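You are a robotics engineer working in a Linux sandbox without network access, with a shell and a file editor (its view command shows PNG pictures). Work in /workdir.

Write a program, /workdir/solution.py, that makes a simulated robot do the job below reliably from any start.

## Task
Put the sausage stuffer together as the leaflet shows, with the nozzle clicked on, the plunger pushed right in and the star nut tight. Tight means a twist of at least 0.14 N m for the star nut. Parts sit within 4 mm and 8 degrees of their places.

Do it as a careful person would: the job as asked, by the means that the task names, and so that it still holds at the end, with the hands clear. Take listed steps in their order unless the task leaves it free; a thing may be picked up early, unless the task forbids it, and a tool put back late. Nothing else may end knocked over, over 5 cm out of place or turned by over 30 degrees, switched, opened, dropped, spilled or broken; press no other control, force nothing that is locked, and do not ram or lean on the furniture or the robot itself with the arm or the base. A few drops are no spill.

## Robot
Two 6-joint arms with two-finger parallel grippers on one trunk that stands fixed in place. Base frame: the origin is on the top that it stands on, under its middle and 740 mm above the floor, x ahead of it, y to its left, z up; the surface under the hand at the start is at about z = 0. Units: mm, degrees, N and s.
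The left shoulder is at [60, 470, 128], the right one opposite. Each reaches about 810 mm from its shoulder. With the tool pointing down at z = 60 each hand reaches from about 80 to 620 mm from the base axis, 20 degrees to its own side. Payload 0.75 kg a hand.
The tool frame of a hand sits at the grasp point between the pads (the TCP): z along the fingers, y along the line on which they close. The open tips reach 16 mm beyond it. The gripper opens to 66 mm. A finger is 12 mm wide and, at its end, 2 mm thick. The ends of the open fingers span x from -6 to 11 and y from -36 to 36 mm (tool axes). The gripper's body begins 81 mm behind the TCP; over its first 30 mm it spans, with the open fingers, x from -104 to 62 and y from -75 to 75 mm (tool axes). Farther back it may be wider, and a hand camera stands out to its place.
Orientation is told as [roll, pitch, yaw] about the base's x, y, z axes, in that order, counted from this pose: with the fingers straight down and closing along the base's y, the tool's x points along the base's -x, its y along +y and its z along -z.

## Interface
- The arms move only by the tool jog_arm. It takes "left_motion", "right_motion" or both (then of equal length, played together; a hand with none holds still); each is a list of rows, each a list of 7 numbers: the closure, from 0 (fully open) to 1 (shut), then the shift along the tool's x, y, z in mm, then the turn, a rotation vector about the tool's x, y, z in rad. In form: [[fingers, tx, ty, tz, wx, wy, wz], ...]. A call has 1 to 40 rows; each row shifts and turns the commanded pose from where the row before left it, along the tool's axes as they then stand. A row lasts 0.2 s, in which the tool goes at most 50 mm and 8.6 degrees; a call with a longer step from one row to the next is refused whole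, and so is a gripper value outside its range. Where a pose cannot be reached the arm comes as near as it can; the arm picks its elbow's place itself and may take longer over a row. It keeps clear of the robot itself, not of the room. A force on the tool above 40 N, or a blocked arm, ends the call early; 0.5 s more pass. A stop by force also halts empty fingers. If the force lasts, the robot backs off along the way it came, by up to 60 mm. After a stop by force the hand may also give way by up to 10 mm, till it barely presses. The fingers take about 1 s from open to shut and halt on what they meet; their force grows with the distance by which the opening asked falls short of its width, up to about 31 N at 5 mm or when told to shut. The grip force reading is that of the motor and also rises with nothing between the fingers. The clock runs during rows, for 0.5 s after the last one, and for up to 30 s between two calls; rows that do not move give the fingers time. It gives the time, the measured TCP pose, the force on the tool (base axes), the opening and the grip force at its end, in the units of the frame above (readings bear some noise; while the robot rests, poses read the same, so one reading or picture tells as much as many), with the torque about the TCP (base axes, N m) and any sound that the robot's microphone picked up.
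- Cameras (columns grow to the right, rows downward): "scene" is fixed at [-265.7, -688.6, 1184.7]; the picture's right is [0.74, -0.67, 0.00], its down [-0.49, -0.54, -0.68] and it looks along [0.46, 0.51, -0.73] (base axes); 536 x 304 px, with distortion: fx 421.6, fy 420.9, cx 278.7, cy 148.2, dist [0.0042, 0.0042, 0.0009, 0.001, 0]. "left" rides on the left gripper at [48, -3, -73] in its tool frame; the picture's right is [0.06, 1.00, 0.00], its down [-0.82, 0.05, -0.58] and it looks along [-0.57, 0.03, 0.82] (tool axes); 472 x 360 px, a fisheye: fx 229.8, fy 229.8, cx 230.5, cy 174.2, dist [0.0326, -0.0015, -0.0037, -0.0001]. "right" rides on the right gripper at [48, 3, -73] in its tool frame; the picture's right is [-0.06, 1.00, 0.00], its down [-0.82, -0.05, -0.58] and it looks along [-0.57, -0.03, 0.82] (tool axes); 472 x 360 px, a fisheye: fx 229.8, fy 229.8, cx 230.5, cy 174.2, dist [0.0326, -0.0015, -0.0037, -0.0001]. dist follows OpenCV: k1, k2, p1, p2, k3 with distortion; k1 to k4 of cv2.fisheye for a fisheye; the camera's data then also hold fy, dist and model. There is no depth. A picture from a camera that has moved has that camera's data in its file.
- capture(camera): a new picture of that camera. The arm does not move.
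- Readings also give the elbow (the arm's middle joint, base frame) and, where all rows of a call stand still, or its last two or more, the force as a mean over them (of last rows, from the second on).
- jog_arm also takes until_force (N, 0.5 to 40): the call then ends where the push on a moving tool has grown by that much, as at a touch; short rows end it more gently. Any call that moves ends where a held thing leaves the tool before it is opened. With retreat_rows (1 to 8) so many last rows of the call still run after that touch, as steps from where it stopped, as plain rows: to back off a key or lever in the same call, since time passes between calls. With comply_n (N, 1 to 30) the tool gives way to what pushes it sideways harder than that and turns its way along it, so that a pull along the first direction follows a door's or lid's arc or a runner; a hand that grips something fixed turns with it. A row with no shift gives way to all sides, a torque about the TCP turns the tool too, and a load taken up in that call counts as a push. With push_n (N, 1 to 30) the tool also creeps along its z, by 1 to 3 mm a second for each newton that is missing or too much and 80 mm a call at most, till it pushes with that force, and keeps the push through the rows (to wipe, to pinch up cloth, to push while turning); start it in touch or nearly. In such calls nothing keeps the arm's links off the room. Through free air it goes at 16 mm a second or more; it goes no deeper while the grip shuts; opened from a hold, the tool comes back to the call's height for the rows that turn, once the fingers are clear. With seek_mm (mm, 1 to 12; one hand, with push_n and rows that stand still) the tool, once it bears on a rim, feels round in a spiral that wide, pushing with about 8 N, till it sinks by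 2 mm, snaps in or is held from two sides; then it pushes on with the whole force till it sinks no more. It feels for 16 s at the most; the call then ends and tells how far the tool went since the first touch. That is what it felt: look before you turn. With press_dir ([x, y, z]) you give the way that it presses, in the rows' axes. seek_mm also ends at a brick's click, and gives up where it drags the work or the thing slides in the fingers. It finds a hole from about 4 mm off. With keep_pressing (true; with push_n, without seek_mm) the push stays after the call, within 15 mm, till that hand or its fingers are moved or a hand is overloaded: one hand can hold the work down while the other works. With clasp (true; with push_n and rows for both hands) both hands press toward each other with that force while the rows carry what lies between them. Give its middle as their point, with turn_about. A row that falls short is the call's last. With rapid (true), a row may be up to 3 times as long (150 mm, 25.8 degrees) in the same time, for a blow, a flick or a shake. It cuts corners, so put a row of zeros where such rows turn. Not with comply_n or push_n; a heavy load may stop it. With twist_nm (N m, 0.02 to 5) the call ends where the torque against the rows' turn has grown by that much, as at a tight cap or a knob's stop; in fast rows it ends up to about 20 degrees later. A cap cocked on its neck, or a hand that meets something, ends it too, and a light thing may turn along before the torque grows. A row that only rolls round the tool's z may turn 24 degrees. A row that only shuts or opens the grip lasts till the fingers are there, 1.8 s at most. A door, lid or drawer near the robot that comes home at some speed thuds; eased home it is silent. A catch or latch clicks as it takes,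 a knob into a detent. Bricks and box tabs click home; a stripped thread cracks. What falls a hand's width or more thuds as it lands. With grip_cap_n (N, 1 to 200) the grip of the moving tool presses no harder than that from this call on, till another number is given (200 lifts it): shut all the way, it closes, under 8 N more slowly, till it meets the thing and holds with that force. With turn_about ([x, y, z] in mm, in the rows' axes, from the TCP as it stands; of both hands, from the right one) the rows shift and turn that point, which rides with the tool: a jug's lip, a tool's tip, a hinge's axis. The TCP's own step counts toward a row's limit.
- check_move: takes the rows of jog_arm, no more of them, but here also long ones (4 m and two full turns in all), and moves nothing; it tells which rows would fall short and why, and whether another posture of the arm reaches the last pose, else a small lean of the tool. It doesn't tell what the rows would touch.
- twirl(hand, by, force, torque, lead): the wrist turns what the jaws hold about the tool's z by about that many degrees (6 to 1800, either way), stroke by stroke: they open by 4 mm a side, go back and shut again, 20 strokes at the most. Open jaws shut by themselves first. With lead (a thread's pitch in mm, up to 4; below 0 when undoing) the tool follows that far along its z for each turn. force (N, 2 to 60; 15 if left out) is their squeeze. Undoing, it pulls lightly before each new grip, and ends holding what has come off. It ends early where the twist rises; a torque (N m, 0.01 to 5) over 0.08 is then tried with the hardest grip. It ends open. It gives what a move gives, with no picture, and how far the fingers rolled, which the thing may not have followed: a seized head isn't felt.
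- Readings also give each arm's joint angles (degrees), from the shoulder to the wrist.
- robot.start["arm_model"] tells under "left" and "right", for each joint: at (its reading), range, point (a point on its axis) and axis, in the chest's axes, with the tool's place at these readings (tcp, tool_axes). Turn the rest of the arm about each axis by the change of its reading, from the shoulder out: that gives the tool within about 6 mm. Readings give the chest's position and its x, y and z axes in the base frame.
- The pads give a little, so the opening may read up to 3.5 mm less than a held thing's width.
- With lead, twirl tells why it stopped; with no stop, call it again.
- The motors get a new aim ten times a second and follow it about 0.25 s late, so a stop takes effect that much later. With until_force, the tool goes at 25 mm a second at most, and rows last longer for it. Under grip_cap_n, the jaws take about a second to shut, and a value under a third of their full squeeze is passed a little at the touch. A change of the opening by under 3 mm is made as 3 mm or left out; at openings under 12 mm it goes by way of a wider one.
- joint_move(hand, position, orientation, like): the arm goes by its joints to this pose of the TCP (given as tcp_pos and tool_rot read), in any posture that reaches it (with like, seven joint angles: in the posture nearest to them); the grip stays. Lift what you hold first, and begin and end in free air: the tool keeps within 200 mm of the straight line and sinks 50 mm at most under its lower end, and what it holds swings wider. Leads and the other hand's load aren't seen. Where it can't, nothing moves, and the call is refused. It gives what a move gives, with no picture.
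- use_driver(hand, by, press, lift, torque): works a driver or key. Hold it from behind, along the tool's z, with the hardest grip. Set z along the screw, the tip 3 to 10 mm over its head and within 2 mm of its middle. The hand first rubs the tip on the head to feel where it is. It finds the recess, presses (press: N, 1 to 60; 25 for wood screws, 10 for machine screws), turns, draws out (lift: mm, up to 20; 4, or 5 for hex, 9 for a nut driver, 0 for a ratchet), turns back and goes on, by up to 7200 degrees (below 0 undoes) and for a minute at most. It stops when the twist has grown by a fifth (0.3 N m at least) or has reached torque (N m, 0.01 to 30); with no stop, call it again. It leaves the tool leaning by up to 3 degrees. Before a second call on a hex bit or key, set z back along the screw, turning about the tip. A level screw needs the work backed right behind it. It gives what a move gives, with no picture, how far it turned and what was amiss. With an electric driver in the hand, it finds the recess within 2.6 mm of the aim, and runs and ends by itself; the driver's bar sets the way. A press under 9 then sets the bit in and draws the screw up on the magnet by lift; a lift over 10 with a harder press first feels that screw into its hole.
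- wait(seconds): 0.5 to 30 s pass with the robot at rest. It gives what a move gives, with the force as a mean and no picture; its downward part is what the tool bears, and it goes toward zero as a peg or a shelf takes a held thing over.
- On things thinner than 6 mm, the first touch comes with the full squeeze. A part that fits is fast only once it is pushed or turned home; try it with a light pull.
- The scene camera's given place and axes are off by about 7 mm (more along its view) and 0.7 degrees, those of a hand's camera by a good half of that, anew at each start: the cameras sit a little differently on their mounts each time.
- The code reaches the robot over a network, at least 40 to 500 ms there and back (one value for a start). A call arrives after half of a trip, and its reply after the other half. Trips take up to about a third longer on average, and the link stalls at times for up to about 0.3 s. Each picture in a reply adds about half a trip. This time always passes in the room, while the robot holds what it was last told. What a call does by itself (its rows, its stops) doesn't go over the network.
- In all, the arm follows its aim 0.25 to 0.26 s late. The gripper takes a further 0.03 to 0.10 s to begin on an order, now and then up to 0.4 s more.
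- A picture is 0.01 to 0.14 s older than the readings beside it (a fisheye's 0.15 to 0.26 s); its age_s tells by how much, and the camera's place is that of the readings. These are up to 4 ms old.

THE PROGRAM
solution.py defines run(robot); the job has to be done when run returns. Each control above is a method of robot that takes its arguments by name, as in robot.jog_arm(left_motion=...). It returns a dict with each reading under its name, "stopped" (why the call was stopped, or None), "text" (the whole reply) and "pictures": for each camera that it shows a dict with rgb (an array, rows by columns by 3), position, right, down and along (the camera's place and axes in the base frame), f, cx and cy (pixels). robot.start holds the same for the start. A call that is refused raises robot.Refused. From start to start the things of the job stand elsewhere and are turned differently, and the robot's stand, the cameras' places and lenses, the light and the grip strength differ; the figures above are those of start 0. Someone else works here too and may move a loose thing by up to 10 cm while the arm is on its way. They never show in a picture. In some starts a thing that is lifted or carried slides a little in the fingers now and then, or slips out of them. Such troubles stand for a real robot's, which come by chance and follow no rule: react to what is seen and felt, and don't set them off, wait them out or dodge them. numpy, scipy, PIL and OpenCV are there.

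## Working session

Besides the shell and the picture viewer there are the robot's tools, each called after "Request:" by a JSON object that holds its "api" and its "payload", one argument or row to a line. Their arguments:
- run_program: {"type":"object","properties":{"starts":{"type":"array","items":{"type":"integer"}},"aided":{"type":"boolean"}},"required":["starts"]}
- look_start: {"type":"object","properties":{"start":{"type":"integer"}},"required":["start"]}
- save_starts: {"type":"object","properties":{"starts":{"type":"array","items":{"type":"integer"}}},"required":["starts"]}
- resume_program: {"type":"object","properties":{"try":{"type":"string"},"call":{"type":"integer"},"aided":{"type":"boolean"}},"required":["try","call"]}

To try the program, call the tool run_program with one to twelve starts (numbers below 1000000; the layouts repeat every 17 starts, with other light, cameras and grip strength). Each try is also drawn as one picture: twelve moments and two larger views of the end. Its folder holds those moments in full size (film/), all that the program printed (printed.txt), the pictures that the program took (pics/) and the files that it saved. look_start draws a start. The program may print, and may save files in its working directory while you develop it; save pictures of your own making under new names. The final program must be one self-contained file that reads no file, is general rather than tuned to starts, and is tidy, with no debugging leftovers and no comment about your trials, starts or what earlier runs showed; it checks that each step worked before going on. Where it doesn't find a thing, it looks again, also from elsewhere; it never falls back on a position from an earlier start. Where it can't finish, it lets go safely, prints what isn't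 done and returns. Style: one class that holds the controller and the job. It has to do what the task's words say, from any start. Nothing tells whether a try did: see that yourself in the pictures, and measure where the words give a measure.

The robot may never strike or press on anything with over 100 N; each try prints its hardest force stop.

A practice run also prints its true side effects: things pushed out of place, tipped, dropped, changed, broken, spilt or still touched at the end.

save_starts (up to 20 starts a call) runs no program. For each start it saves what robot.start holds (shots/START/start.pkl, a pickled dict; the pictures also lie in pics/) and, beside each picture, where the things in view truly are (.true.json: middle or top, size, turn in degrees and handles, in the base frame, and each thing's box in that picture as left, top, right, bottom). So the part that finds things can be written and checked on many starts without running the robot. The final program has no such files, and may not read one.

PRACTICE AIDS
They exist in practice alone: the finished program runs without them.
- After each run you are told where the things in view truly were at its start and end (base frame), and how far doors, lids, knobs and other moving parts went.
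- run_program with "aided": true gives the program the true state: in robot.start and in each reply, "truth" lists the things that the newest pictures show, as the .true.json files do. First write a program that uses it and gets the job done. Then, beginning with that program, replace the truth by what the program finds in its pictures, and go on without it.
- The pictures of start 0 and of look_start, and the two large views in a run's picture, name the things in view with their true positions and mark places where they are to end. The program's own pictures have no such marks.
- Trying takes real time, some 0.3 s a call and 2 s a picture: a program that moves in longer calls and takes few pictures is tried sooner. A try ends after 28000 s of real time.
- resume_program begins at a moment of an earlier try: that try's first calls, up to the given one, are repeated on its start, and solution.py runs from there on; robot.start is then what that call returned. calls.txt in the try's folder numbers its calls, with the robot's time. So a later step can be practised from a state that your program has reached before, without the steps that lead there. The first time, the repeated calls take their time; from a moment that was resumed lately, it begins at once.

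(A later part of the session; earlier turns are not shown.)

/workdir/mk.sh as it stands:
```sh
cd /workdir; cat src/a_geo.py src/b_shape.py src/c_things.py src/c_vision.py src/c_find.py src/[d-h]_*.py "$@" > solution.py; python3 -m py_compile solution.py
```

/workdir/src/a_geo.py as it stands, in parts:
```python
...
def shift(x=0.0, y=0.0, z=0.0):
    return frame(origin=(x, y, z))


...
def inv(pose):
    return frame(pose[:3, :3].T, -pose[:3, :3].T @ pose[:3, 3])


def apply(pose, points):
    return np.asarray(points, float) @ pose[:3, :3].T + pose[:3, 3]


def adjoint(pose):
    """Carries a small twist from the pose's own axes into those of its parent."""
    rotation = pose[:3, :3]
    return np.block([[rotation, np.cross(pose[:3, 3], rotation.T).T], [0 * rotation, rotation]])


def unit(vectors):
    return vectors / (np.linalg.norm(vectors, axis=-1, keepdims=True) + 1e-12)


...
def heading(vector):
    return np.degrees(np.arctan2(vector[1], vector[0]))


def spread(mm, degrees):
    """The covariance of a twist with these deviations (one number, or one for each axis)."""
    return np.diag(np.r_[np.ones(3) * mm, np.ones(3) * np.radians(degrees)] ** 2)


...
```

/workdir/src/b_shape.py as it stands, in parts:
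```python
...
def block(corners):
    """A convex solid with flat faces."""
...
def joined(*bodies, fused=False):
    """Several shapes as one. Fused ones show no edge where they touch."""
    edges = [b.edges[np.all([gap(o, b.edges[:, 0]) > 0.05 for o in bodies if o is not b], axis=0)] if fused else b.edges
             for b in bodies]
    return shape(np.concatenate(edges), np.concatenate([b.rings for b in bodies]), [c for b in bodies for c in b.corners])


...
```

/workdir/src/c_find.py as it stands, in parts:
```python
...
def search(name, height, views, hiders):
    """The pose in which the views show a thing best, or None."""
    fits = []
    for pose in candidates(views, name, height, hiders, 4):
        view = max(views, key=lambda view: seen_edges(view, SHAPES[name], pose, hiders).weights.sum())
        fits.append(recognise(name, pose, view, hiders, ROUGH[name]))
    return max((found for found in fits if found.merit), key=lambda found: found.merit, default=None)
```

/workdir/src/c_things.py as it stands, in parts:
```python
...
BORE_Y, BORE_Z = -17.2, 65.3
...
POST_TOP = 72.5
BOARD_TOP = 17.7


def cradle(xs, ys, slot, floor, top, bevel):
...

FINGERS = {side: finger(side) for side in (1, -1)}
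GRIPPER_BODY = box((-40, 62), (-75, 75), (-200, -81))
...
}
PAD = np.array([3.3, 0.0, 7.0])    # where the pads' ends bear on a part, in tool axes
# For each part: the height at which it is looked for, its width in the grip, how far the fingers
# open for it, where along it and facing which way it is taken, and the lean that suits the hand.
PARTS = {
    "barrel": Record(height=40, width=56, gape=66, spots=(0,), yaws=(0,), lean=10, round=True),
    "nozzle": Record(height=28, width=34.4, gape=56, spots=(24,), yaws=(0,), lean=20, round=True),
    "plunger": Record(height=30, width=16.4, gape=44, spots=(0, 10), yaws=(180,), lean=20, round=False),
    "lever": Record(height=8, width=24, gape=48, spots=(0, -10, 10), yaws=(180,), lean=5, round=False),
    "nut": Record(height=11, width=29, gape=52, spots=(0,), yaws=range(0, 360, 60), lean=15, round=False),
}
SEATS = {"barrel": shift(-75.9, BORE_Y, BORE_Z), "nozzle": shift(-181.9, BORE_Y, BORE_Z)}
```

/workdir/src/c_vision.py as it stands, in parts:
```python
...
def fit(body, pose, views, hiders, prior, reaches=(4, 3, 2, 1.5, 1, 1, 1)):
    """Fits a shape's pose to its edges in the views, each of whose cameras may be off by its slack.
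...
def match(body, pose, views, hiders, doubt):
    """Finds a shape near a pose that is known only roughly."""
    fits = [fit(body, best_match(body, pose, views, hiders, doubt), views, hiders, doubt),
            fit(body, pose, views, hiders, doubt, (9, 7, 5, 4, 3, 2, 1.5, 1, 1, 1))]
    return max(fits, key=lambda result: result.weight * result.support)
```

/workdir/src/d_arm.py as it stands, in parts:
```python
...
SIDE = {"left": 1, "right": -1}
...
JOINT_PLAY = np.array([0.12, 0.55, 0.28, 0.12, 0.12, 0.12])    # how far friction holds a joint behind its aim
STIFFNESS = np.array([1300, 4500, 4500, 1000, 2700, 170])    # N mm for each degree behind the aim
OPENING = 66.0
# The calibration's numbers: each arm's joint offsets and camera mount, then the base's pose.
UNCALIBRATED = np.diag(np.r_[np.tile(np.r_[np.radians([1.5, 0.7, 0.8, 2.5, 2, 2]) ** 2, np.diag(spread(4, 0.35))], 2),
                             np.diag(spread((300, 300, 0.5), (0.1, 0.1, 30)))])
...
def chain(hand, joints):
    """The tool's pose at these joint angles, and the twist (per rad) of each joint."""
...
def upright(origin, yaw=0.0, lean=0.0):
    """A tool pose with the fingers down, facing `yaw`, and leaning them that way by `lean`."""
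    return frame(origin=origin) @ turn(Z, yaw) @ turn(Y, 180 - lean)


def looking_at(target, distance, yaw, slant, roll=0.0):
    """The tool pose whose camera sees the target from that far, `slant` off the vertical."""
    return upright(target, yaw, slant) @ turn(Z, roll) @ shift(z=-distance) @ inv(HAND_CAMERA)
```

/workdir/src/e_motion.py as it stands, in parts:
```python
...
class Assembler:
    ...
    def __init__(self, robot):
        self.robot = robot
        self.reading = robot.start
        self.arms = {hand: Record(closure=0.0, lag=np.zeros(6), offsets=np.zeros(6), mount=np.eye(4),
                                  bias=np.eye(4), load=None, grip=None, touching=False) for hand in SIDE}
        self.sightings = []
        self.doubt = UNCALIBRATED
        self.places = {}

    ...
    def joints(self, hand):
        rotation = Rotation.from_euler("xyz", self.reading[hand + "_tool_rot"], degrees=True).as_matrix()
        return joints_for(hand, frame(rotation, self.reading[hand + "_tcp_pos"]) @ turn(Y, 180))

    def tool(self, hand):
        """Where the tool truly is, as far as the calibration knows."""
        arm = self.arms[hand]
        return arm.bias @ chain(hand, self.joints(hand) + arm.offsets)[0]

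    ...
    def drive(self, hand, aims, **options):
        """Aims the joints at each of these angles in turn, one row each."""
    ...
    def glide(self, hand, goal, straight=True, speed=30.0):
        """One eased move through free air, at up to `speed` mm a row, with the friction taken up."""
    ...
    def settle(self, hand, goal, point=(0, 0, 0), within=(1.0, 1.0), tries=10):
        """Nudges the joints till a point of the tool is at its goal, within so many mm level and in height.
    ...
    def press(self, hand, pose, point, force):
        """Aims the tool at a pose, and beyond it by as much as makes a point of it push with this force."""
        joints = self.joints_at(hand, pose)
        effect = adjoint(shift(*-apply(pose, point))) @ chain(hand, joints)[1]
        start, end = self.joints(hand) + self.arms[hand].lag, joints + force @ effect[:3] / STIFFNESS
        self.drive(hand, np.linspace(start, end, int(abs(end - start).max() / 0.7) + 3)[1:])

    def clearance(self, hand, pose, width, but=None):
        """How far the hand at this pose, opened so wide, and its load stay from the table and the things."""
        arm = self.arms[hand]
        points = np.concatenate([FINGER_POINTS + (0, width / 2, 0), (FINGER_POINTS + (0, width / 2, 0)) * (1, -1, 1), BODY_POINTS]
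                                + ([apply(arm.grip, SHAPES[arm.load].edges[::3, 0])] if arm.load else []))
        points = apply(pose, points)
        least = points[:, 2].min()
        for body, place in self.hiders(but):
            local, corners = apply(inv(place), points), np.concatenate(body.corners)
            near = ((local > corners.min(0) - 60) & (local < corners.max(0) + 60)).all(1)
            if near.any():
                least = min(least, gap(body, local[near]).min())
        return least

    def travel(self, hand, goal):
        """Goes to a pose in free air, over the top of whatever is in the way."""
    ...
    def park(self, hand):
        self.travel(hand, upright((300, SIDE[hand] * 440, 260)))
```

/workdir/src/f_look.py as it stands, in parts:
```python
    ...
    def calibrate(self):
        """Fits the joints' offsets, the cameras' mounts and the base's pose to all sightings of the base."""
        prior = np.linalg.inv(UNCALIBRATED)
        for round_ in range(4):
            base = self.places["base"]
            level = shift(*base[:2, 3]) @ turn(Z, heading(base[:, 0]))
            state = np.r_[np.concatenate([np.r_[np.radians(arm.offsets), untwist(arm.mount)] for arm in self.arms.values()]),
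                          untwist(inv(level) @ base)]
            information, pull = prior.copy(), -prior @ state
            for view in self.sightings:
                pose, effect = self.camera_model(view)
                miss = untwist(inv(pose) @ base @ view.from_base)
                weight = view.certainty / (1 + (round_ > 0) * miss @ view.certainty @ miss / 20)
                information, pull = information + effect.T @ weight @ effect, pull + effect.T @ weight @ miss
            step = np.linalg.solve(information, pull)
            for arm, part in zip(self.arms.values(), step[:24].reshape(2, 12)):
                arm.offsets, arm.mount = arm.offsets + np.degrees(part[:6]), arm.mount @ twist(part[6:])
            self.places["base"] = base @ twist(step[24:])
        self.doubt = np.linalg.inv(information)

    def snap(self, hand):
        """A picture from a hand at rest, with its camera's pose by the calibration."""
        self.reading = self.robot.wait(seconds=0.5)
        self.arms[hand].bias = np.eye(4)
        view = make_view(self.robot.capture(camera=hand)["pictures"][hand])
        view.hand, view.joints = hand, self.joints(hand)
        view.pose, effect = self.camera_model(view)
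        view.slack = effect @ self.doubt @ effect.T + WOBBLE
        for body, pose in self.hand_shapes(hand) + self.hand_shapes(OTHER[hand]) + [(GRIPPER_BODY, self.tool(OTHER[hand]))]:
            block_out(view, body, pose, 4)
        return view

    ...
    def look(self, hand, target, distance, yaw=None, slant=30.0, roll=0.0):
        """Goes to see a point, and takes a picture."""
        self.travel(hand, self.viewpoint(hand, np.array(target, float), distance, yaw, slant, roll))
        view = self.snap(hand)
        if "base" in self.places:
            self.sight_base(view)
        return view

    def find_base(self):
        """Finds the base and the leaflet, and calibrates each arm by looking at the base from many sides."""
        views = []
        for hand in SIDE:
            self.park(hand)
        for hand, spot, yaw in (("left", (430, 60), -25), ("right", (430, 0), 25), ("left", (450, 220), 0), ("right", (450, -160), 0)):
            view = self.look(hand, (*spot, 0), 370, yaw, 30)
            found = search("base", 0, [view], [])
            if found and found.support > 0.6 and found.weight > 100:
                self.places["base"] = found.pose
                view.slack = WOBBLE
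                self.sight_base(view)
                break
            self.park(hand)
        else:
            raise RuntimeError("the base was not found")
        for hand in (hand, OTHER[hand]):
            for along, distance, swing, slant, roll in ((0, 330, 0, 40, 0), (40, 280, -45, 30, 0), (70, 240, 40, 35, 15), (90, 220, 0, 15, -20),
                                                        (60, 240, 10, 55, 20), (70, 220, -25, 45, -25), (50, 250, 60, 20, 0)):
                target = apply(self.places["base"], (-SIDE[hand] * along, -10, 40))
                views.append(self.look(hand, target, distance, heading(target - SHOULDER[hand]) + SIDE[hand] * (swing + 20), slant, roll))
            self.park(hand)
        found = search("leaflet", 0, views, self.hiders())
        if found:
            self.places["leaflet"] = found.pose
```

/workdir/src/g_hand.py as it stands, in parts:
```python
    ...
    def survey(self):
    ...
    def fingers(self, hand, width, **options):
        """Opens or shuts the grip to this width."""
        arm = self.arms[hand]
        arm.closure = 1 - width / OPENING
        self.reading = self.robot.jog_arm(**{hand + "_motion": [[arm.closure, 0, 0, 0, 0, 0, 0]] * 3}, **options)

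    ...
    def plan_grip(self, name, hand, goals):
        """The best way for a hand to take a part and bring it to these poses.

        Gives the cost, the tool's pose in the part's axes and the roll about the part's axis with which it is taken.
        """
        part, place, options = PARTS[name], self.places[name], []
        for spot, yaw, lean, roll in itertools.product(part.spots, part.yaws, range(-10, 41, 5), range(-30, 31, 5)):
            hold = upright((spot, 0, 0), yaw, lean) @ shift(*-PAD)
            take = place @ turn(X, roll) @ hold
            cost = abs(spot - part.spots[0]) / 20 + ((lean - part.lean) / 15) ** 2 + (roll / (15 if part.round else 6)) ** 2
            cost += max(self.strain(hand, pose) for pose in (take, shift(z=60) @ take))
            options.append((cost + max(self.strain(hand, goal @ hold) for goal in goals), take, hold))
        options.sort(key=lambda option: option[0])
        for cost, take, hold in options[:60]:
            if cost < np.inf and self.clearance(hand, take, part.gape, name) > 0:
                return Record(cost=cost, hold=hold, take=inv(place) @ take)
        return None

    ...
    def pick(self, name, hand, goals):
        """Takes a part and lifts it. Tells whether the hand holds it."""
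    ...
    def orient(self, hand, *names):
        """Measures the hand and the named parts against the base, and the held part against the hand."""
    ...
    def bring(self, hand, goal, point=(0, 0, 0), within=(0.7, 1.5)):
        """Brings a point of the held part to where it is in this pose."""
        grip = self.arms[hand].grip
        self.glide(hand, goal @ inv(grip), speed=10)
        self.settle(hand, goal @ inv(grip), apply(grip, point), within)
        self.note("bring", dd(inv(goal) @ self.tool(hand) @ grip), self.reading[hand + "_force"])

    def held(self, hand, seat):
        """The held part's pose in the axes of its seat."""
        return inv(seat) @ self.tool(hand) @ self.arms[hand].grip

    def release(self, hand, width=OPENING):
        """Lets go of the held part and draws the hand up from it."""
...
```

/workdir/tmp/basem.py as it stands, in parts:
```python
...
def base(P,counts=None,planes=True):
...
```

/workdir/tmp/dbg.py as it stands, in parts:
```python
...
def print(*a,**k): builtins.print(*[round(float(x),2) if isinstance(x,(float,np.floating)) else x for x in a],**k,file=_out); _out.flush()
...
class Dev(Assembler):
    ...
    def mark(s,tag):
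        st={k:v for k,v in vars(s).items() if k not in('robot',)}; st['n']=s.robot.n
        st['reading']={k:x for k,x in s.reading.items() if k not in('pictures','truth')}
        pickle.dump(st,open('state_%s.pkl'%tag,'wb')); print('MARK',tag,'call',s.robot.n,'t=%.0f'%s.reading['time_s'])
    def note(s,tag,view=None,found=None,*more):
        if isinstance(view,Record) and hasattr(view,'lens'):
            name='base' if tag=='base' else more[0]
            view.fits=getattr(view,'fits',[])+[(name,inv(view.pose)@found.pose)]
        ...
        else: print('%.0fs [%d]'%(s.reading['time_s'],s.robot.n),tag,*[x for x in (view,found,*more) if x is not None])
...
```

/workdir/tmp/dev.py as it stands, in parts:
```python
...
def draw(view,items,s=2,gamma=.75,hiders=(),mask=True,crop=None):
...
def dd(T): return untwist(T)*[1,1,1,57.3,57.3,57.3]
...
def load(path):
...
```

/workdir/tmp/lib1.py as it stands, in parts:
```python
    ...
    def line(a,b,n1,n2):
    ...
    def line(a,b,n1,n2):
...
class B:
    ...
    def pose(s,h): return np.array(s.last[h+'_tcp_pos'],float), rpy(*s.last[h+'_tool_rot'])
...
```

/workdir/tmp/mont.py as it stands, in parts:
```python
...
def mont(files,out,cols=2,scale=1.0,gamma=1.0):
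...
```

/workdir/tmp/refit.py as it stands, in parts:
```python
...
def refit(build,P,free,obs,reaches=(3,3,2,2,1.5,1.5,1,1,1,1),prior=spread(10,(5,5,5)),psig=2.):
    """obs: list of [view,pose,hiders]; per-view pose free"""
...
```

View /workdir/tmp/a.png

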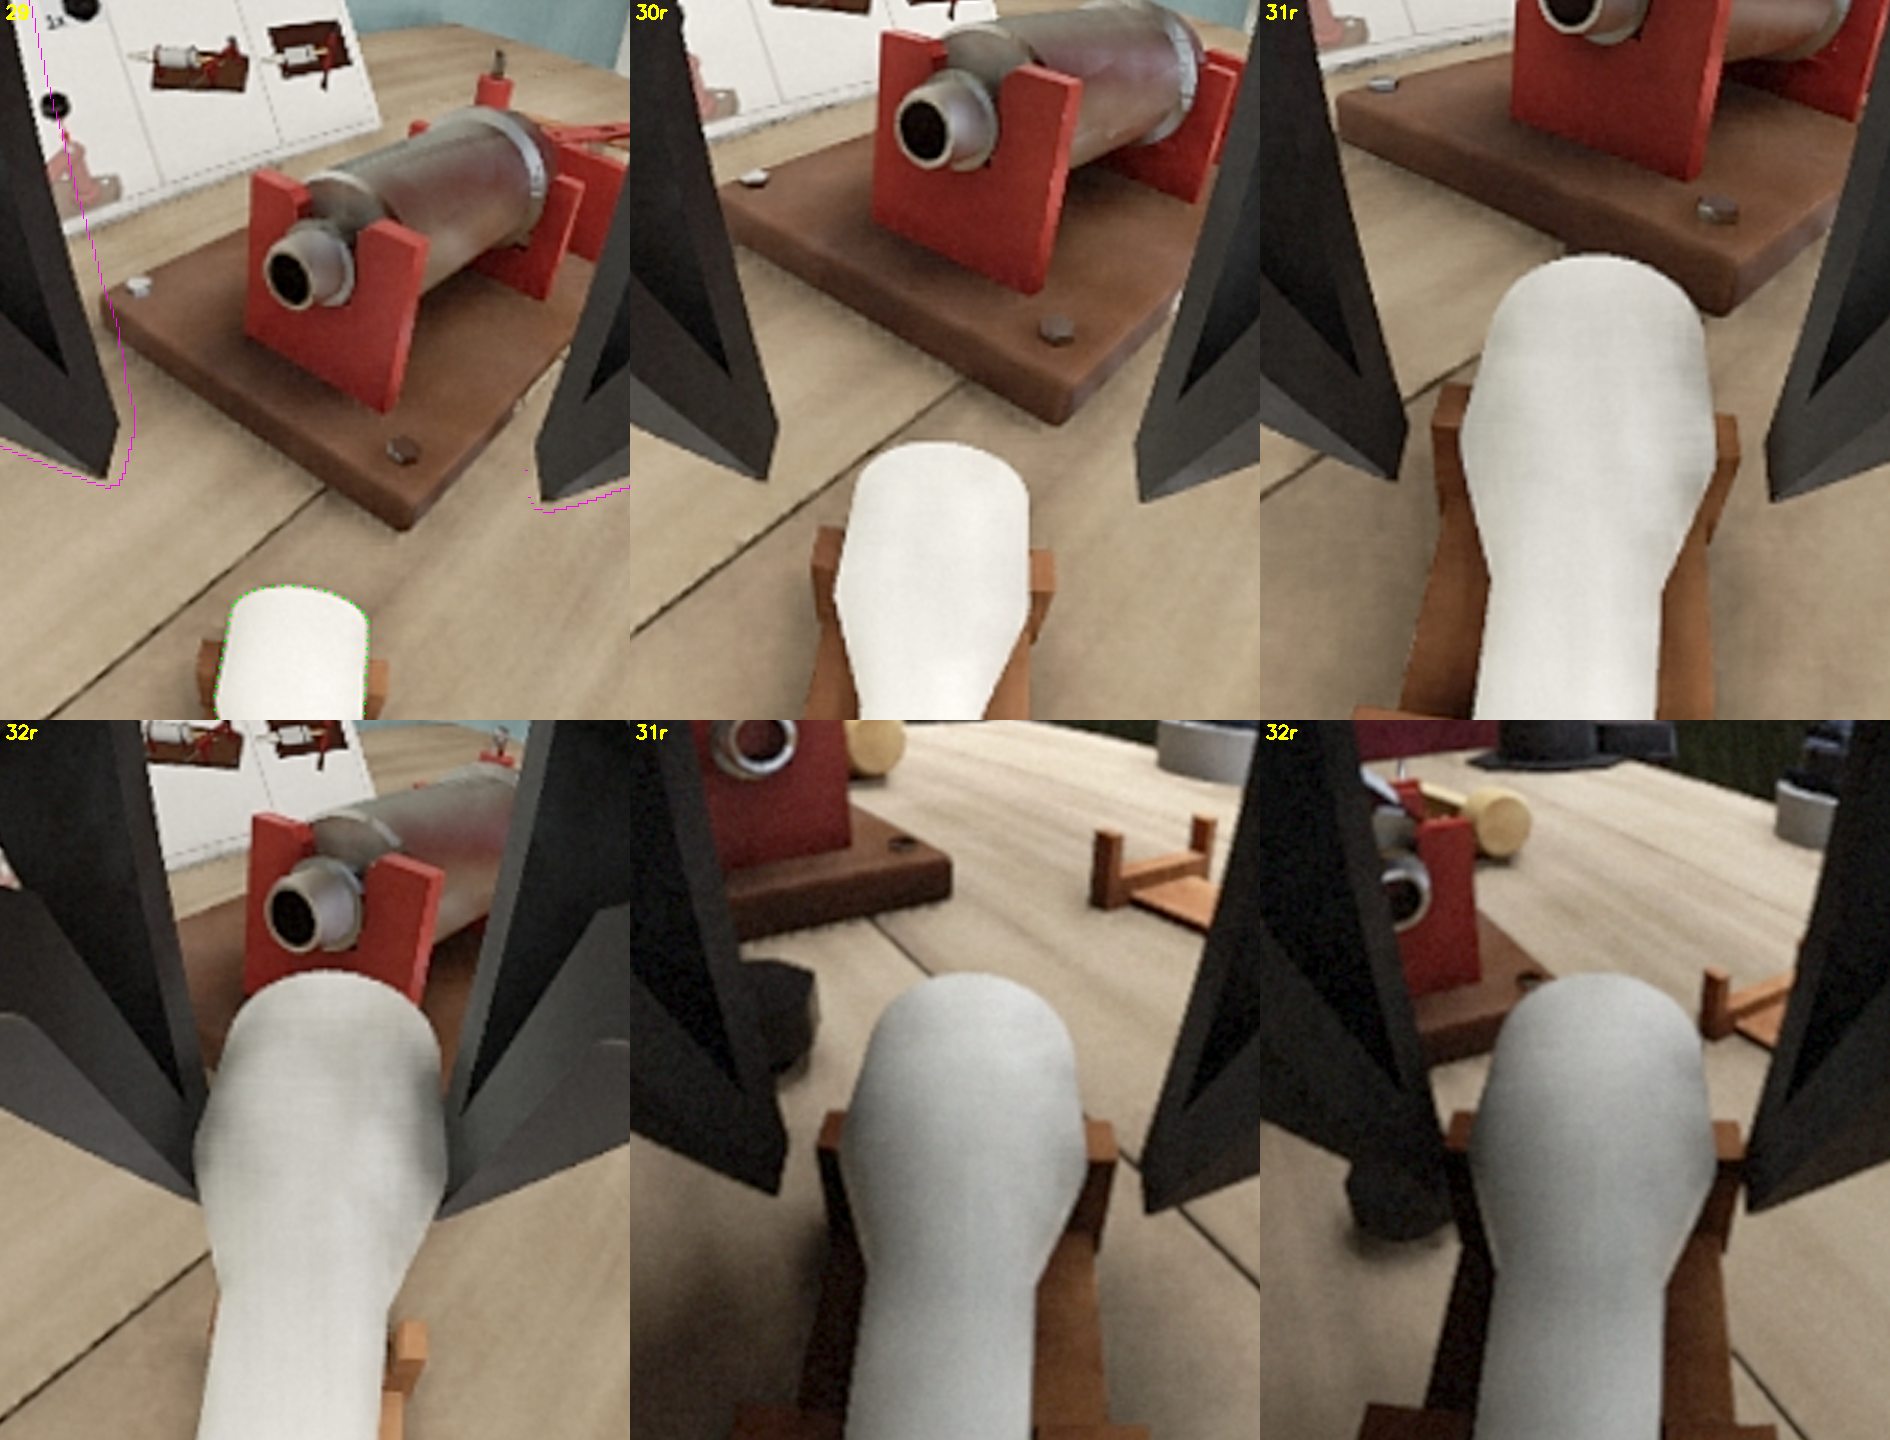

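```bash
cd /workdir; cat > tmp/z8.py <<'EOF'
exec(open('/workdir/tmp/refit.py').read())
def fing(p,w):
    out=[]
    for s in(1,-1):
        c=[(p.xa,p.y0,16),(p.xb,p.y0,16),(p.xa,p.y0+p.t,16),(p.xb,p.y0+p.t,16),(p.xc,p.yc,-25),(p.xd,p.yc,-25),(p.xd,p.ye,-25),(p.xc,p.ye,-25)]
        b=block((np.array(c)+(0,w/2,0))*(1,s,1)); b.edges=b.edges[b.edges[:,0,2]>-23]; out.append(b)
    return joined(*out)
P=dict(xa=-.8,xb=8.1,y0=.1,t=.8,xc=-15.3,xd=17.5,yc=4.2,ye=15)
ims=[];obs=[]
for path in sorted(glob.glob('/workdir/runs/01[23]_start*/log.pkl')):
    d=load(path)
    for h in SIDE:
        vs=[v for v in d['views'] if v.hand==h and getattr(v,'tag','') in('fing','survey')]; res=[]
        for v in vs:
            v.blocked[3:-3,3:-3]=0; v.slack=np.zeros((6,6))
            v.pose=inv(chain(h,v.joints)[0])@v.read@d['arms'][h].mount
            w=v.reading[h+'_grip_width']
            f=fit(fing(Record(**P),w),np.eye(4),[v],[],spread(3,.3),(8,6,4,3,2,1.5,1,1)); res.append(np.r_[w,dd(f.pose)[:3],f.support])
            v.f=f;v.w=w
        print(path[-16:-8],h,dd(d['arms'][h].mount)[:3].round(1),*[r.round(1) for r in res[-3:]])
        if h=='left' and len(ims)<6: v=vs[-1-len(ims)%2]; ims.append(draw(v,[(fing(Record(**P),v.w),v.f.pose)],3,mask=False,crop=(np.array([0,0,5.]),(110,70))))
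mont(ims,'tmp/a.png',2)
EOF
python3 tmp/z8.py
```

```text
2_start0 left [-0.1 -3.4 -5.9] [65.9  0.2  0.8  1.5  0.7] [65.9  0.1  0.5  1.2  0.7] [25.9  0.1  0.6  1.9  0.7]
2_start0 right [1.  1.5 3.7] [65.9  1.1  0.2  2.8  0.7] [65.9  1.1  0.1  2.9  0.7] [25.9  1.7  0.5  2.6  0.8]
_start12 left [-6.2  0.1  2.9] [66.1  0.9  0.2  0.5  0.7] [66.1  1.   0.1  1.   0.7] [25.9  1.2 -0.1  0.9  0.7]
_start12 right [ 0.6 -0.6  0.8] [66.1 -2.4 -0.3  2.4  0.7] [66.1 -2.3 -0.1  2.4  0.7] [25.9 -2.3 -0.2  2.8  0.7]
_start13 left [-0.8  1.7  1.1] [66.  -0.1 -0.4  1.9  0.7] [66.   0.  -0.5  1.9  0.7] [26.  -0.  -0.3  2.8  0.7]
_start13 right [ 3.1  1.5 10.1] [66.   0.6  1.8  2.3  0.7] [66.   0.7  1.9  2.4  0.7] [26.   0.5  1.5  3.4  0.8]
_start15 left [1.4 1.1 6.6] [66.  -0.1  1.6  2.5  0.7] [66.   0.1  1.4  2.3  0.7] [26.  -0.2  1.4  3.4  0.7]
_start15 right [0.1 0.2 4.4] [66.   0.3 -2.1  2.9  0.7] [66.   0.2 -1.9  2.7  0.7] [26.   0.5 -1.7  2.4  0.8]
3_start2 left [ 0.2 -2.6 -4.4] [66.   0.9  1.   1.6  0.7] [66.   1.   1.   1.5  0.7] [25.9  0.9  0.8  2.6  0.7]
3_start2 right [-2.7 -1.8  7.6] [66.  -0.9 -1.   2.   0.7] [66.  -1.1 -0.7  2.1  0.7] [25.9 -1.5 -0.8  2.8  0.7]
3_start4 left [ 3.  -5.6  1.4] [66.   0.4  0.7  1.7  0.7] [66.   0.6  0.4  1.7  0.7] [25.9  0.2  0.5  2.5  0.7]
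3_start4 right [-2.9 -1.1  1.4] [66.  -0.7  0.5  2.3  0.7] [66.  -0.7  0.5  2.4  0.7] [25.9 -0.3  0.8  2.1  0.8]
3_start5 left [ 0.8 -0.5  1.9] [66.   0.3 -0.1  2.   0.7] [66.   0.4  0.1  2.   0.7] [25.9  0.2 -0.2  2.6  0.7]
3_start5 right [-5.2  2.3  7.5] [66.  -0.4  0.9  2.3  0.7] [66.  -0.6  0.9  1.9  0.7] [25.9 -0.4  0.8  2.6  0.8]
3_start7 left [-4.   1.4  6.9] [66.   0.4  1.2  0.5  0.7] [66.   0.5  1.1  0.9  0.7] [26.   0.2  0.8  2.1  0.7]
3_start7 right [ 2.2  0.1 -4.9] [66.  -1.  -0.3  3.8  0.7] [66.  -1.  -0.3  3.8  0.7] [26.  -1.1 -0.4  4.7  0.8]
3_start9 left [-3.  -0.2 -4.7] [66.   0.9  1.1  2.1  0.7] [66.   1.   1.1  1.9  0.7] [26.   0.8  1.1  3.1  0.7]
3_start9 right [ 0.4 -2.4 -1.8] [66.  -0.9 -1.6  2.8  0.7] [66.  -1.  -1.6  2.9  0.7] [26.  -1.1 -1.8  3.4  0.7]
```

View /workdir/tmp/a.png

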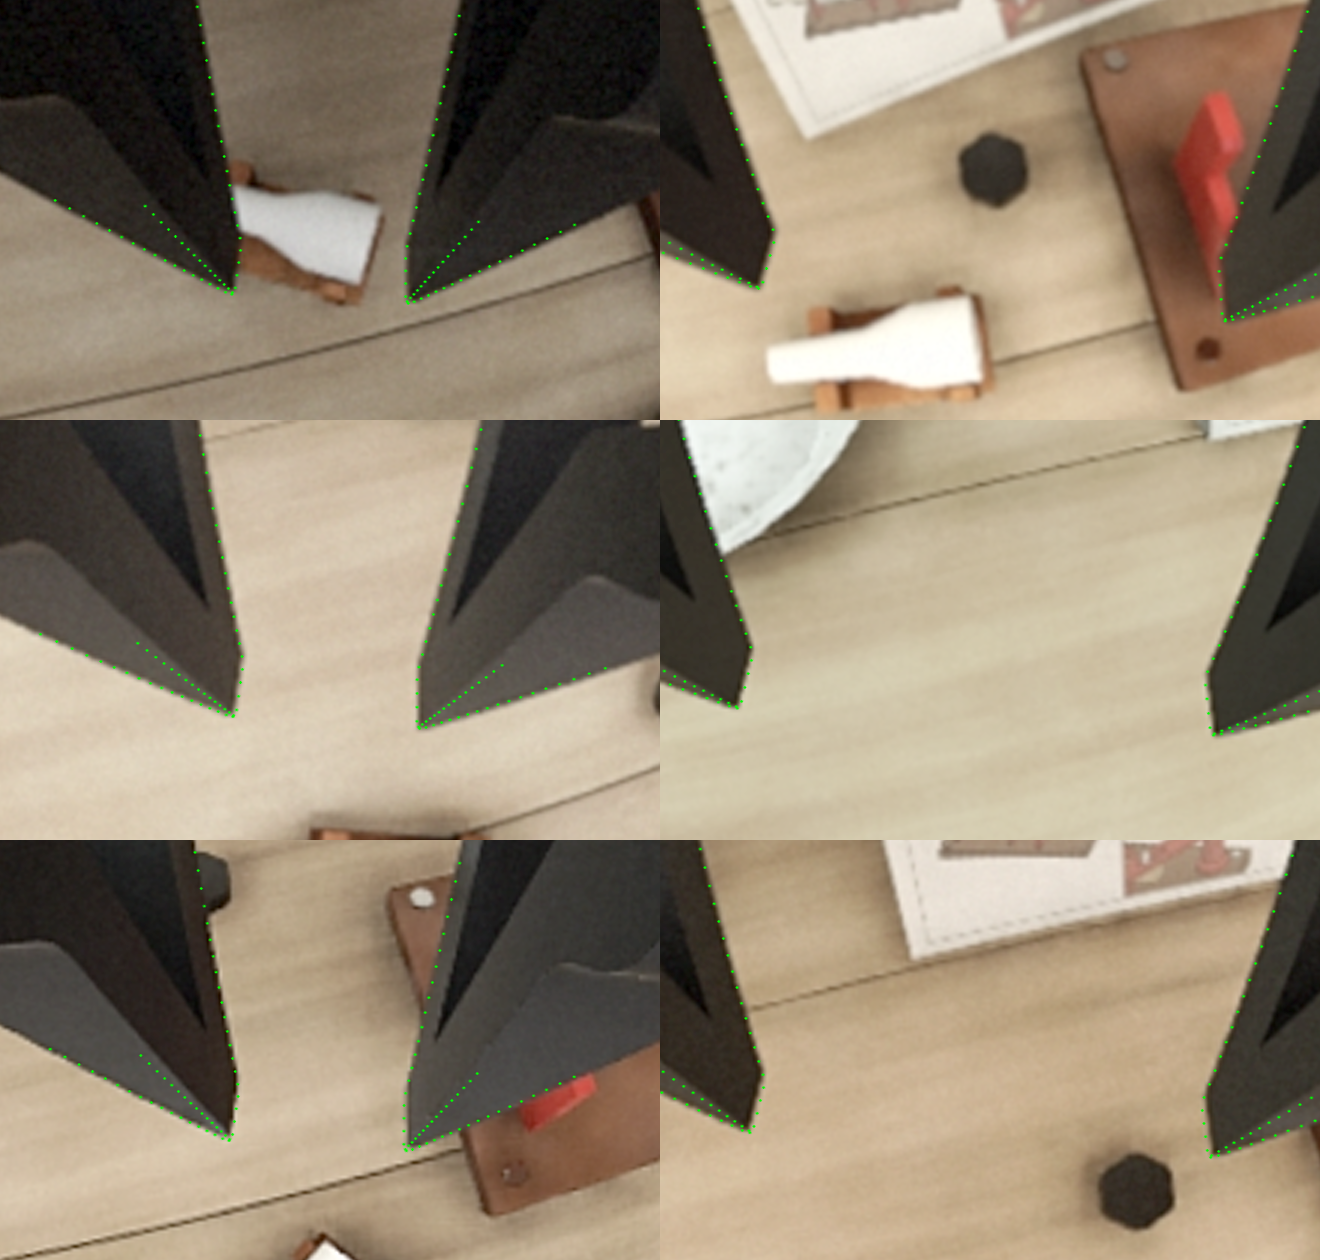

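```bash
cd /workdir; cat >> tmp/dev.py <<'EOF'
def ray(v,px,py,s=1,off=(0,0)):
    """ray (camera axes) of a pixel in the rotated, scaled viewer picture"""
    u=471-(off[0]+(px+.5)/s-.5); w=359-(off[1]+(py+.5)/s-.5); L=v.lens
    p=cv2.fisheye.undistortPoints(np.array([[[u,w]]],float),np.array([[L['f'],0,L['cx']],[0,L['fy'],L['cy']],[0,0,1]]),np.array(L['dist'][:4],float))[0,0]
    return unit(np.r_[p,1])
def hit(v,T,r,axis,val):
    C=inv(T)@v.pose; d=C[:3,:3]@r; return C[:3,3]+d*(val-C[axis,3])/d[axis]
EOF
python3 - <<'EOF'
exec(open('/workdir/tmp/dev.py').read())
d=load('/workdir/runs/015_start2/log.pkl'); v=d['views'][31]; T=v.pose@dict(v.fits)['nozzle']
for px,py,y in((180,385,24),(175,428,24),(475,415,-24),(478,457,-24)): print(hit(v,T,ray(v,px,py,3,(130,60)),1,y))
print(dd(inv(T)@v.pose))
ims=[]
for run in('012_start0','013_start2','013_start4','013_start9'):
    d=load(f'/workdir/runs/{run}/log.pkl'); sv=[v for v in d['views'] if getattr(v,'tag','')=='survey']
    for v in sv[3:]: ims.append(draw(v,[],2,mask=False)[100:620,220:720])
mont(ims,'tmp/a.png',4)
EOF
```

```text
[35.92 24.   -5.98]
[ 31.28  24.   -11.06]
[ 38.59 -24.    -7.44]
[ 30.25 -24.    -8.71]
[-44.4    2.55  66.85  91.08 101.31  41.17]
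```

View /workdir/tmp/a.png

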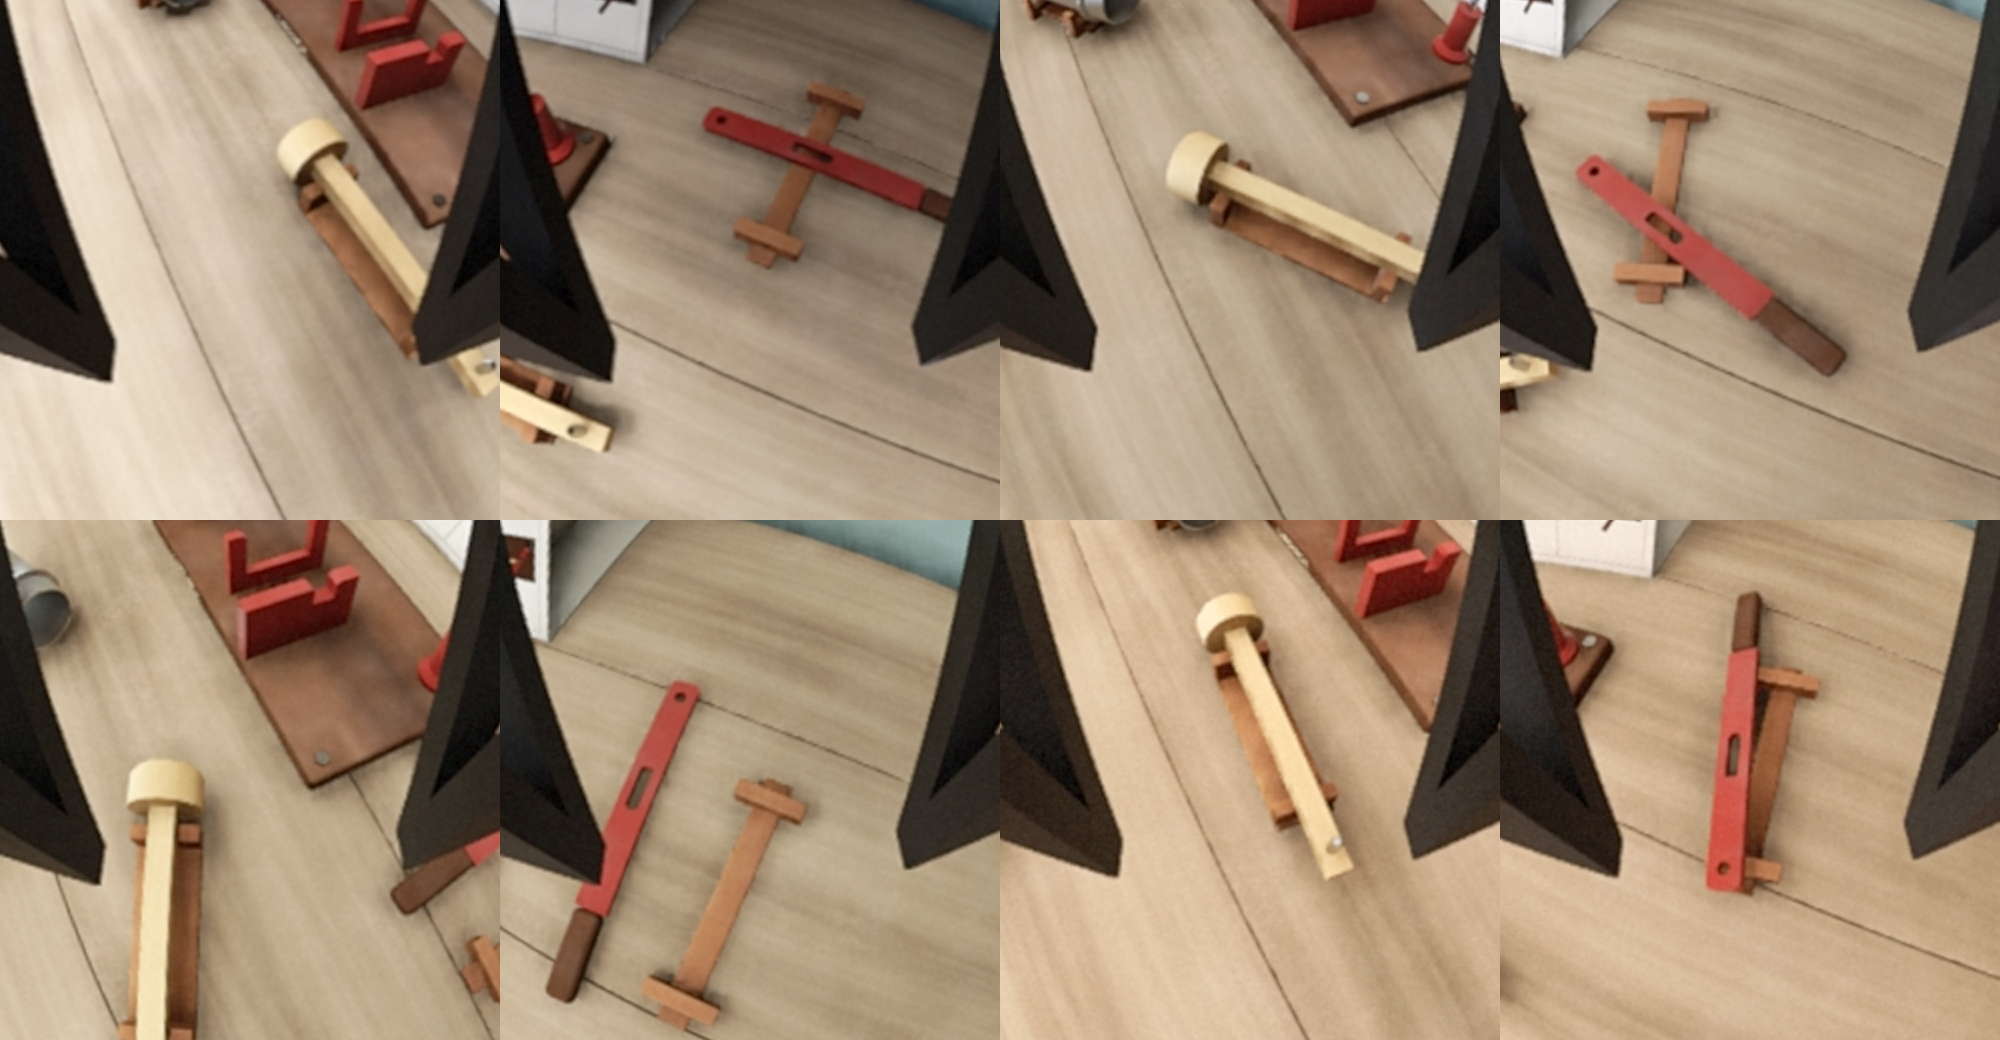

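```bash
cd /workdir; python3 - <<'EOF'
s=open('src/c_things.py').read()
s=s.replace('''FINGERS = {side''','''def fingertips(width):
    """The ends of both fingers, as they show in the hand's own camera."""
    corners = [(x, y, 16) for x in (-0.8, 8.1) for y in (0.1, 0.9)] + [(x, y, -25) for x in (-15.3, 17.5) for y in (4.2, 15)]
    tips = joined(*[block((corners + Y * width / 2) * (1, side, 1)) for side in (1, -1)])
    tips.edges = tips.edges[tips.edges[:, 0, 2] > -23]
    return tips


FINGERS = {side''')
a=s.index('PAD = np.array')
s=s[:a]+'''# For each part: the height at which it is looked for, its width in the grip, how far the fingers
# open for it, where along it and facing which way it is taken, how far the fingertips reach below
# its middle, and the lean that suits the hand.
PARTS = {
    "barrel": Record(height=40, width=55, gape=66, spots=(0,), yaws=(0,), depth=10, lean=10, round=True),
    "nozzle": Record(height=28, width=33, gape=56, spots=(23,), yaws=(0,), depth=7, lean=20, round=True),
    "plunger": Record(height=30, width=15, gape=40, spots=(15, 0, 28), yaws=(180,), depth=11, lean=20, round=False),
    "lever": Record(height=8, width=23, gape=44, spots=(0, 10, -10, 20, -20, 30), yaws=(180,), depth=4.3, lean=5, round=False),
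    "nut": Record(height=11, width=29, gape=52, spots=(0,), yaws=range(0, 360, 60), depth=3.5, lean=15, round=False),
}
SEATS = {"barrel": shift(-75.9, BORE_Y, BORE_Z), "nozzle": shift(-180, BORE_Y, BORE_Z), "plunger": shift(-10, BORE_Y, BORE_Z)}
'''
s=s.replace("BOARD_TOP = 17.7\n","BOARD_TOP = 17.7\nBASE_HEIGHT = 2.3    # of the board's lower edge over the table\n")
open('src/c_things.py','w').write(s)
s=open('src/d_arm.py').read()
s=s.replace("np.diag(spread(4, 0.35))], 2)","np.diag(spread(0.7, 0.35))], 2)")
s=s.replace('''def looking_at(''','''def holding(spot, yaw, lean, depth):
    """The tool's pose on a part that it takes at this x, with the fingertips so far below the part's middle."""
    beyond = (depth - 4.5 * abs(np.sin(np.radians(lean)))) / np.cos(np.radians(lean))
    return upright((spot, 0, 0), yaw, lean) @ shift(-TIP[0], 0, beyond - TIP[2])


def looking_at(''')
s=s.replace("OPENING = 66.0\n","OPENING = 66.0\nTIP = np.array([3.5, 0.0, 16.0])    # the middle of the fingers' ends, in tool axes\n")
open('src/d_arm.py','w').write(s)
s=open('src/f_look.py').read()
s=s.replace("level = shift(*base[:2, 3]) @","level = shift(*base[:2, 3], BASE_HEIGHT) @").replace('search("base", 0,','search("base", BASE_HEIGHT,')
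s=s.replace('''        view.hand, view.joints = hand, self.joints(hand)
''','''        view.hand, view.joints = hand, self.joints(hand)
        view.read = view.read @ self.camera_seat(view)
''')
s=s.replace('''    def snap(self''','''    def camera_seat(self, view):
        """How a camera sits off its nominal place on the hand, told by where it first sees the fingertips."""
        arm = self.arms[view.hand]
        if arm.askew is None:
            view.pose, view.slack = inv(chain(view.hand, view.joints)[0]) @ view.read, np.zeros((6, 6))
            found = match(fingertips(self.reading[view.hand + "_grip_width"]), np.eye(4), [view], [], spread(4, 0.2))
            self.note("fingers", found.support, dd(found.pose))
            if found.support < 0.55:
                return np.eye(4)
            arm.askew, view.edge_maps = inv(found.pose @ view.pose) @ view.pose @ inv(view.pose) @ view.pose, None
        return arm.askew

    def snap(self''')
s=s.replace("inv(found.pose @ view.pose) @ view.pose @ inv(view.pose) @ view.pose, None","inv(view.pose) @ inv(found.pose) @ view.pose, None")
open('src/f_look.py','w').write(s)
s=open('src/e_motion.py').read()
s=s.replace("mount=np.eye(4),\n","askew=None, mount=np.eye(4),\n")
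s=s.replace('''    def clearance(''','''    def sink(self, hand, point, height, limit=6.0, sideways=(0, 0, 0)):
        """Lowers a point of the tool by the shoulder alone, which keeps it on an almost plumb line.

        Tells whether it got down to the height before it bore on something with about `limit` N.
        """
        arm, here = self.arms[hand], self.tool(hand)
        effect = adjoint(shift(*-apply(here, point))) @ chain(hand, self.joints(hand))[1]
        aim = self.joints(hand) + sideways @ effect[:3] / STIFFNESS
        aim[1] = self.joints(hand)[1] + np.clip(arm.lag[1], 0, JOINT_PLAY[1])
        reach, arm.touching, free_lag = -effect[2, 1], True, JOINT_PLAY[1] + 0.7
        while apply(self.tool(hand), point)[2] > height + 0.3:
            before = self.joints(hand)[1]
            aim[1] += np.degrees(np.clip(apply(self.tool(hand), point)[2] - height, 1.5, 3) / reach)
            self.drive(hand, [aim])
            self.note("  sink", apply(self.tool(hand), point) - apply(here, point), arm.lag[1], self.reading[hand + "_force"])
            if self.joints(hand)[1] > before + 0.1:
                free_lag = min(free_lag, max(arm.lag[1], JOINT_PLAY[1]))
            if arm.lag[1] > free_lag + limit * reach / STIFFNESS[1] or self.reading["stopped"]:
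                return False
        return True

    def clearance(''')
open('src/e_motion.py','w').write(s)
s=open('src/g_hand.py').read()
s=s.replace("hold = upright((spot, 0, 0), yaw, lean) @ shift(*-PAD)","hold = holding(spot, yaw, lean, part.depth)").replace("PAD","TIP")
s=s.replace("self.clearance(hand, take, part.gape, name) > 0","self.clearance(hand, take, part.gape, name) > -4")
s=s.replace("self.settle(hand, self.places[name] @ plan.take, TIP, (1.2, 1.5))","self.settle(hand, self.places[name] @ plan.take, TIP, (1.2, 1.0))")
open('src/g_hand.py','w').write(s)
EOF
cat > src/h_job.py <<'EOF'

    # ------------------------------------------------------------ the job

    def seat(self, name):
        return self.places["base"] @ SEATS[name]

    def fit_barrel(self):
        """Lowers the barrel with its shoulder sliding down the front cradle, so that its collar passes outside."""
        hand, seat = "left", self.seat("barrel")
        arm, neck = self.arms[hand], (-57, 0, 0)
        assert self.pick("barrel", hand, [seat, shift(z=60) @ seat])
        self.mark("held")
        self.travel(hand, seat @ shift(5, 0, 62) @ inv(arm.grip))
        self.orient(hand)
        self.bring(hand, seat @ shift(5, 0, 55), within=(1.5, 3))
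        self.bring(hand, seat @ shift(2, 0, 30), neck)
        self.orient(hand)
        arm.touching = True
        self.glide(hand, seat @ shift(-2, 0, 29) @ inv(arm.grip), speed=5)
        self.note("down", dd(self.held(hand, seat)), self.reading[hand + "_force"])
        self.sink(hand, apply(arm.grip, neck), seat[2, 3] + 18, 4, -2 * seat[:3, 0])
        self.orient(hand)
        self.note("down", dd(self.held(hand, seat)), self.reading[hand + "_force"])
        self.glide(hand, seat @ shift(0, 0, 4) @ inv(arm.grip), speed=5)
        self.note("down", dd(self.held(hand, seat)), self.reading[hand + "_force"])
        self.sink(hand, apply(arm.grip, (0, 0, 0)), seat[2, 3] - 3, 4)
        self.orient(hand)
        self.note("down", dd(self.held(hand, seat)), self.reading[hand + "_force"])
        self.release(hand)
        self.orient(hand, "barrel")

    def fit_nozzle(self):
        hand, seat = "left", self.seat("nozzle")
        arm, mouth = self.arms[hand], (42.5, 0, 0)
        assert self.pick("nozzle", hand, [seat, seat @ shift(-30, 0, 30)])
        self.mark("nozzleheld")
        self.travel(hand, seat @ shift(-35, 0, 25) @ inv(arm.grip))
        self.orient(hand, "barrel")
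        self.bring(hand, seat @ shift(-26, 0, 0), mouth, (1, 1))
        self.orient(hand, "barrel")
        self.bring(hand, seat @ shift(-19, 0, 0), mouth, (0.9, 0.9))
        self.mark("nozzleat")
        arm.touching = True
        for force in (2, 4, 7, 10, 14, 18, 22, 26, 30):
            depth = self.held(hand, seat)[0, 3]
            self.press(hand, seat @ shift(min(depth + 2, 0)) @ inv(arm.grip), apply(arm.grip, mouth), force * seat[:3, 0] - force / 10 * Z)
            self.note("push", force, dd(self.held(hand, seat)), self.reading[hand + "_force"])
            if "heard: snap" in self.reading["text"]:
                break
        self.release(hand)
        self.orient(hand, "barrel", "nozzle")

    def slide(self, hand, seat, end, most):
        """Pushes the held part along its seat's x, down to `end` or till it stops under the force `most`."""
        arm, force = self.arms[hand], 2.0
        arm.touching = True
        while force <= most:
            before = self.held(hand, seat)[0, 3]
            if before < end + 3:
                return True
            self.press(hand, seat @ shift(max(before - 8, end)) @ inv(arm.grip), TIP, -force * seat[:3, 0] - Z)
            self.note("slide", force, dd(self.held(hand, seat)), self.reading[hand + "_force"])
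            force += 4.0 * (self.held(hand, seat)[0, 3] > before - 3)
        return False

    def fit_plunger(self):
        hand, seat = "right", self.seat("plunger")
        arm, entry = self.arms[hand], seat @ shift(127.6)
        assert self.pick("plunger", hand, [entry @ shift(z=50), entry @ shift(-55)])
        self.mark("plungerheld")
        self.travel(hand, entry @ shift(z=65) @ inv(arm.grip))
        self.orient(hand)
        self.bring(hand, entry @ shift(z=55), within=(1.5, 3))
        self.bring(hand, entry @ shift(z=20), (-68, 0, 0))
        self.orient(hand, "barrel")
        self.bring(hand, entry @ shift(z=18), (-68, 0, 0))
        self.sink(hand, apply(arm.grip, (-68, 0, 0)), seat[2, 3] + 8, 3)
        self.glide(hand, entry @ inv(arm.grip), speed=5)
        self.orient(hand, "barrel")
        self.note("down", dd(self.held(hand, entry)), self.reading[hand + "_force"])
        self.bring(hand, entry, (-108, 0, 0), (1.5, 1.5))
        spot = inv(arm.grip)[0, 3]
        self.slide(hand, seat, 85 - spot, 20)
        self.orient(hand, "barrel")
        self.note("in", dd(self.held(hand, seat)), self.reading[hand + "_force"])
        self.release(hand, 44)
        self.mark("plungerhalf")
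        self.orient(hand, "barrel", "plunger")
        hold = holding(96, 180, 25, 11)
        self.glide(hand, self.places["plunger"] @ shift(z=40) @ hold)
        self.orient(hand, "plunger")
        self.glide(hand, self.places["plunger"] @ hold, speed=12)
        self.settle(hand, self.places["plunger"] @ hold, TIP, (1.5, 2))
        self.fingers(hand, 0)
        arm.load, arm.grip = "plunger", inv(self.tool(hand)) @ self.places.pop("plunger")
        self.slide(hand, seat, -20, 20)
        self.release(hand, 44)
        self.orient(hand, "barrel", "plunger")
EOF
cat > tmp/x3.py <<'EOF'
def views(a,h,name,c,specs):
    for yaw,sl,d in specs:
        try: v=a.look(h,apply(a.places[name],c),d,heading(a.places[name][:,0])+yaw,sl); v.tag=name
        except RuntimeError: pass
def script(a):
    a.find_base(); a.survey(); a.mark('survey')
    a.fit_barrel(); a.mark('barrel')
    a.fit_nozzle(); a.mark('nozzle')
    views(a,'left','nut',(0,0,0),((0,10,150),(60,45,140),(-60,45,140),(0,60,150),(120,55,150)))
    a.park('left')
    views(a,'right','lever',(-60,0,0),((180,20,160),(90,50,170),(-90,50,170),(0,20,170)))
    views(a,'right','lever',(40,0,0),((180,20,170),(90,55,190),(-90,55,190)))
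    a.fit_plunger(); a.mark('plunger')
    views(a,'right','plunger',(100,0,20),((180,30,150),(90,50,150),(-90,50,150),(135,55,150)))
    a.park('right')
EOF
sh mk.sh tmp/dbg.py tmp/x3.py
```

```text
(no output)
```

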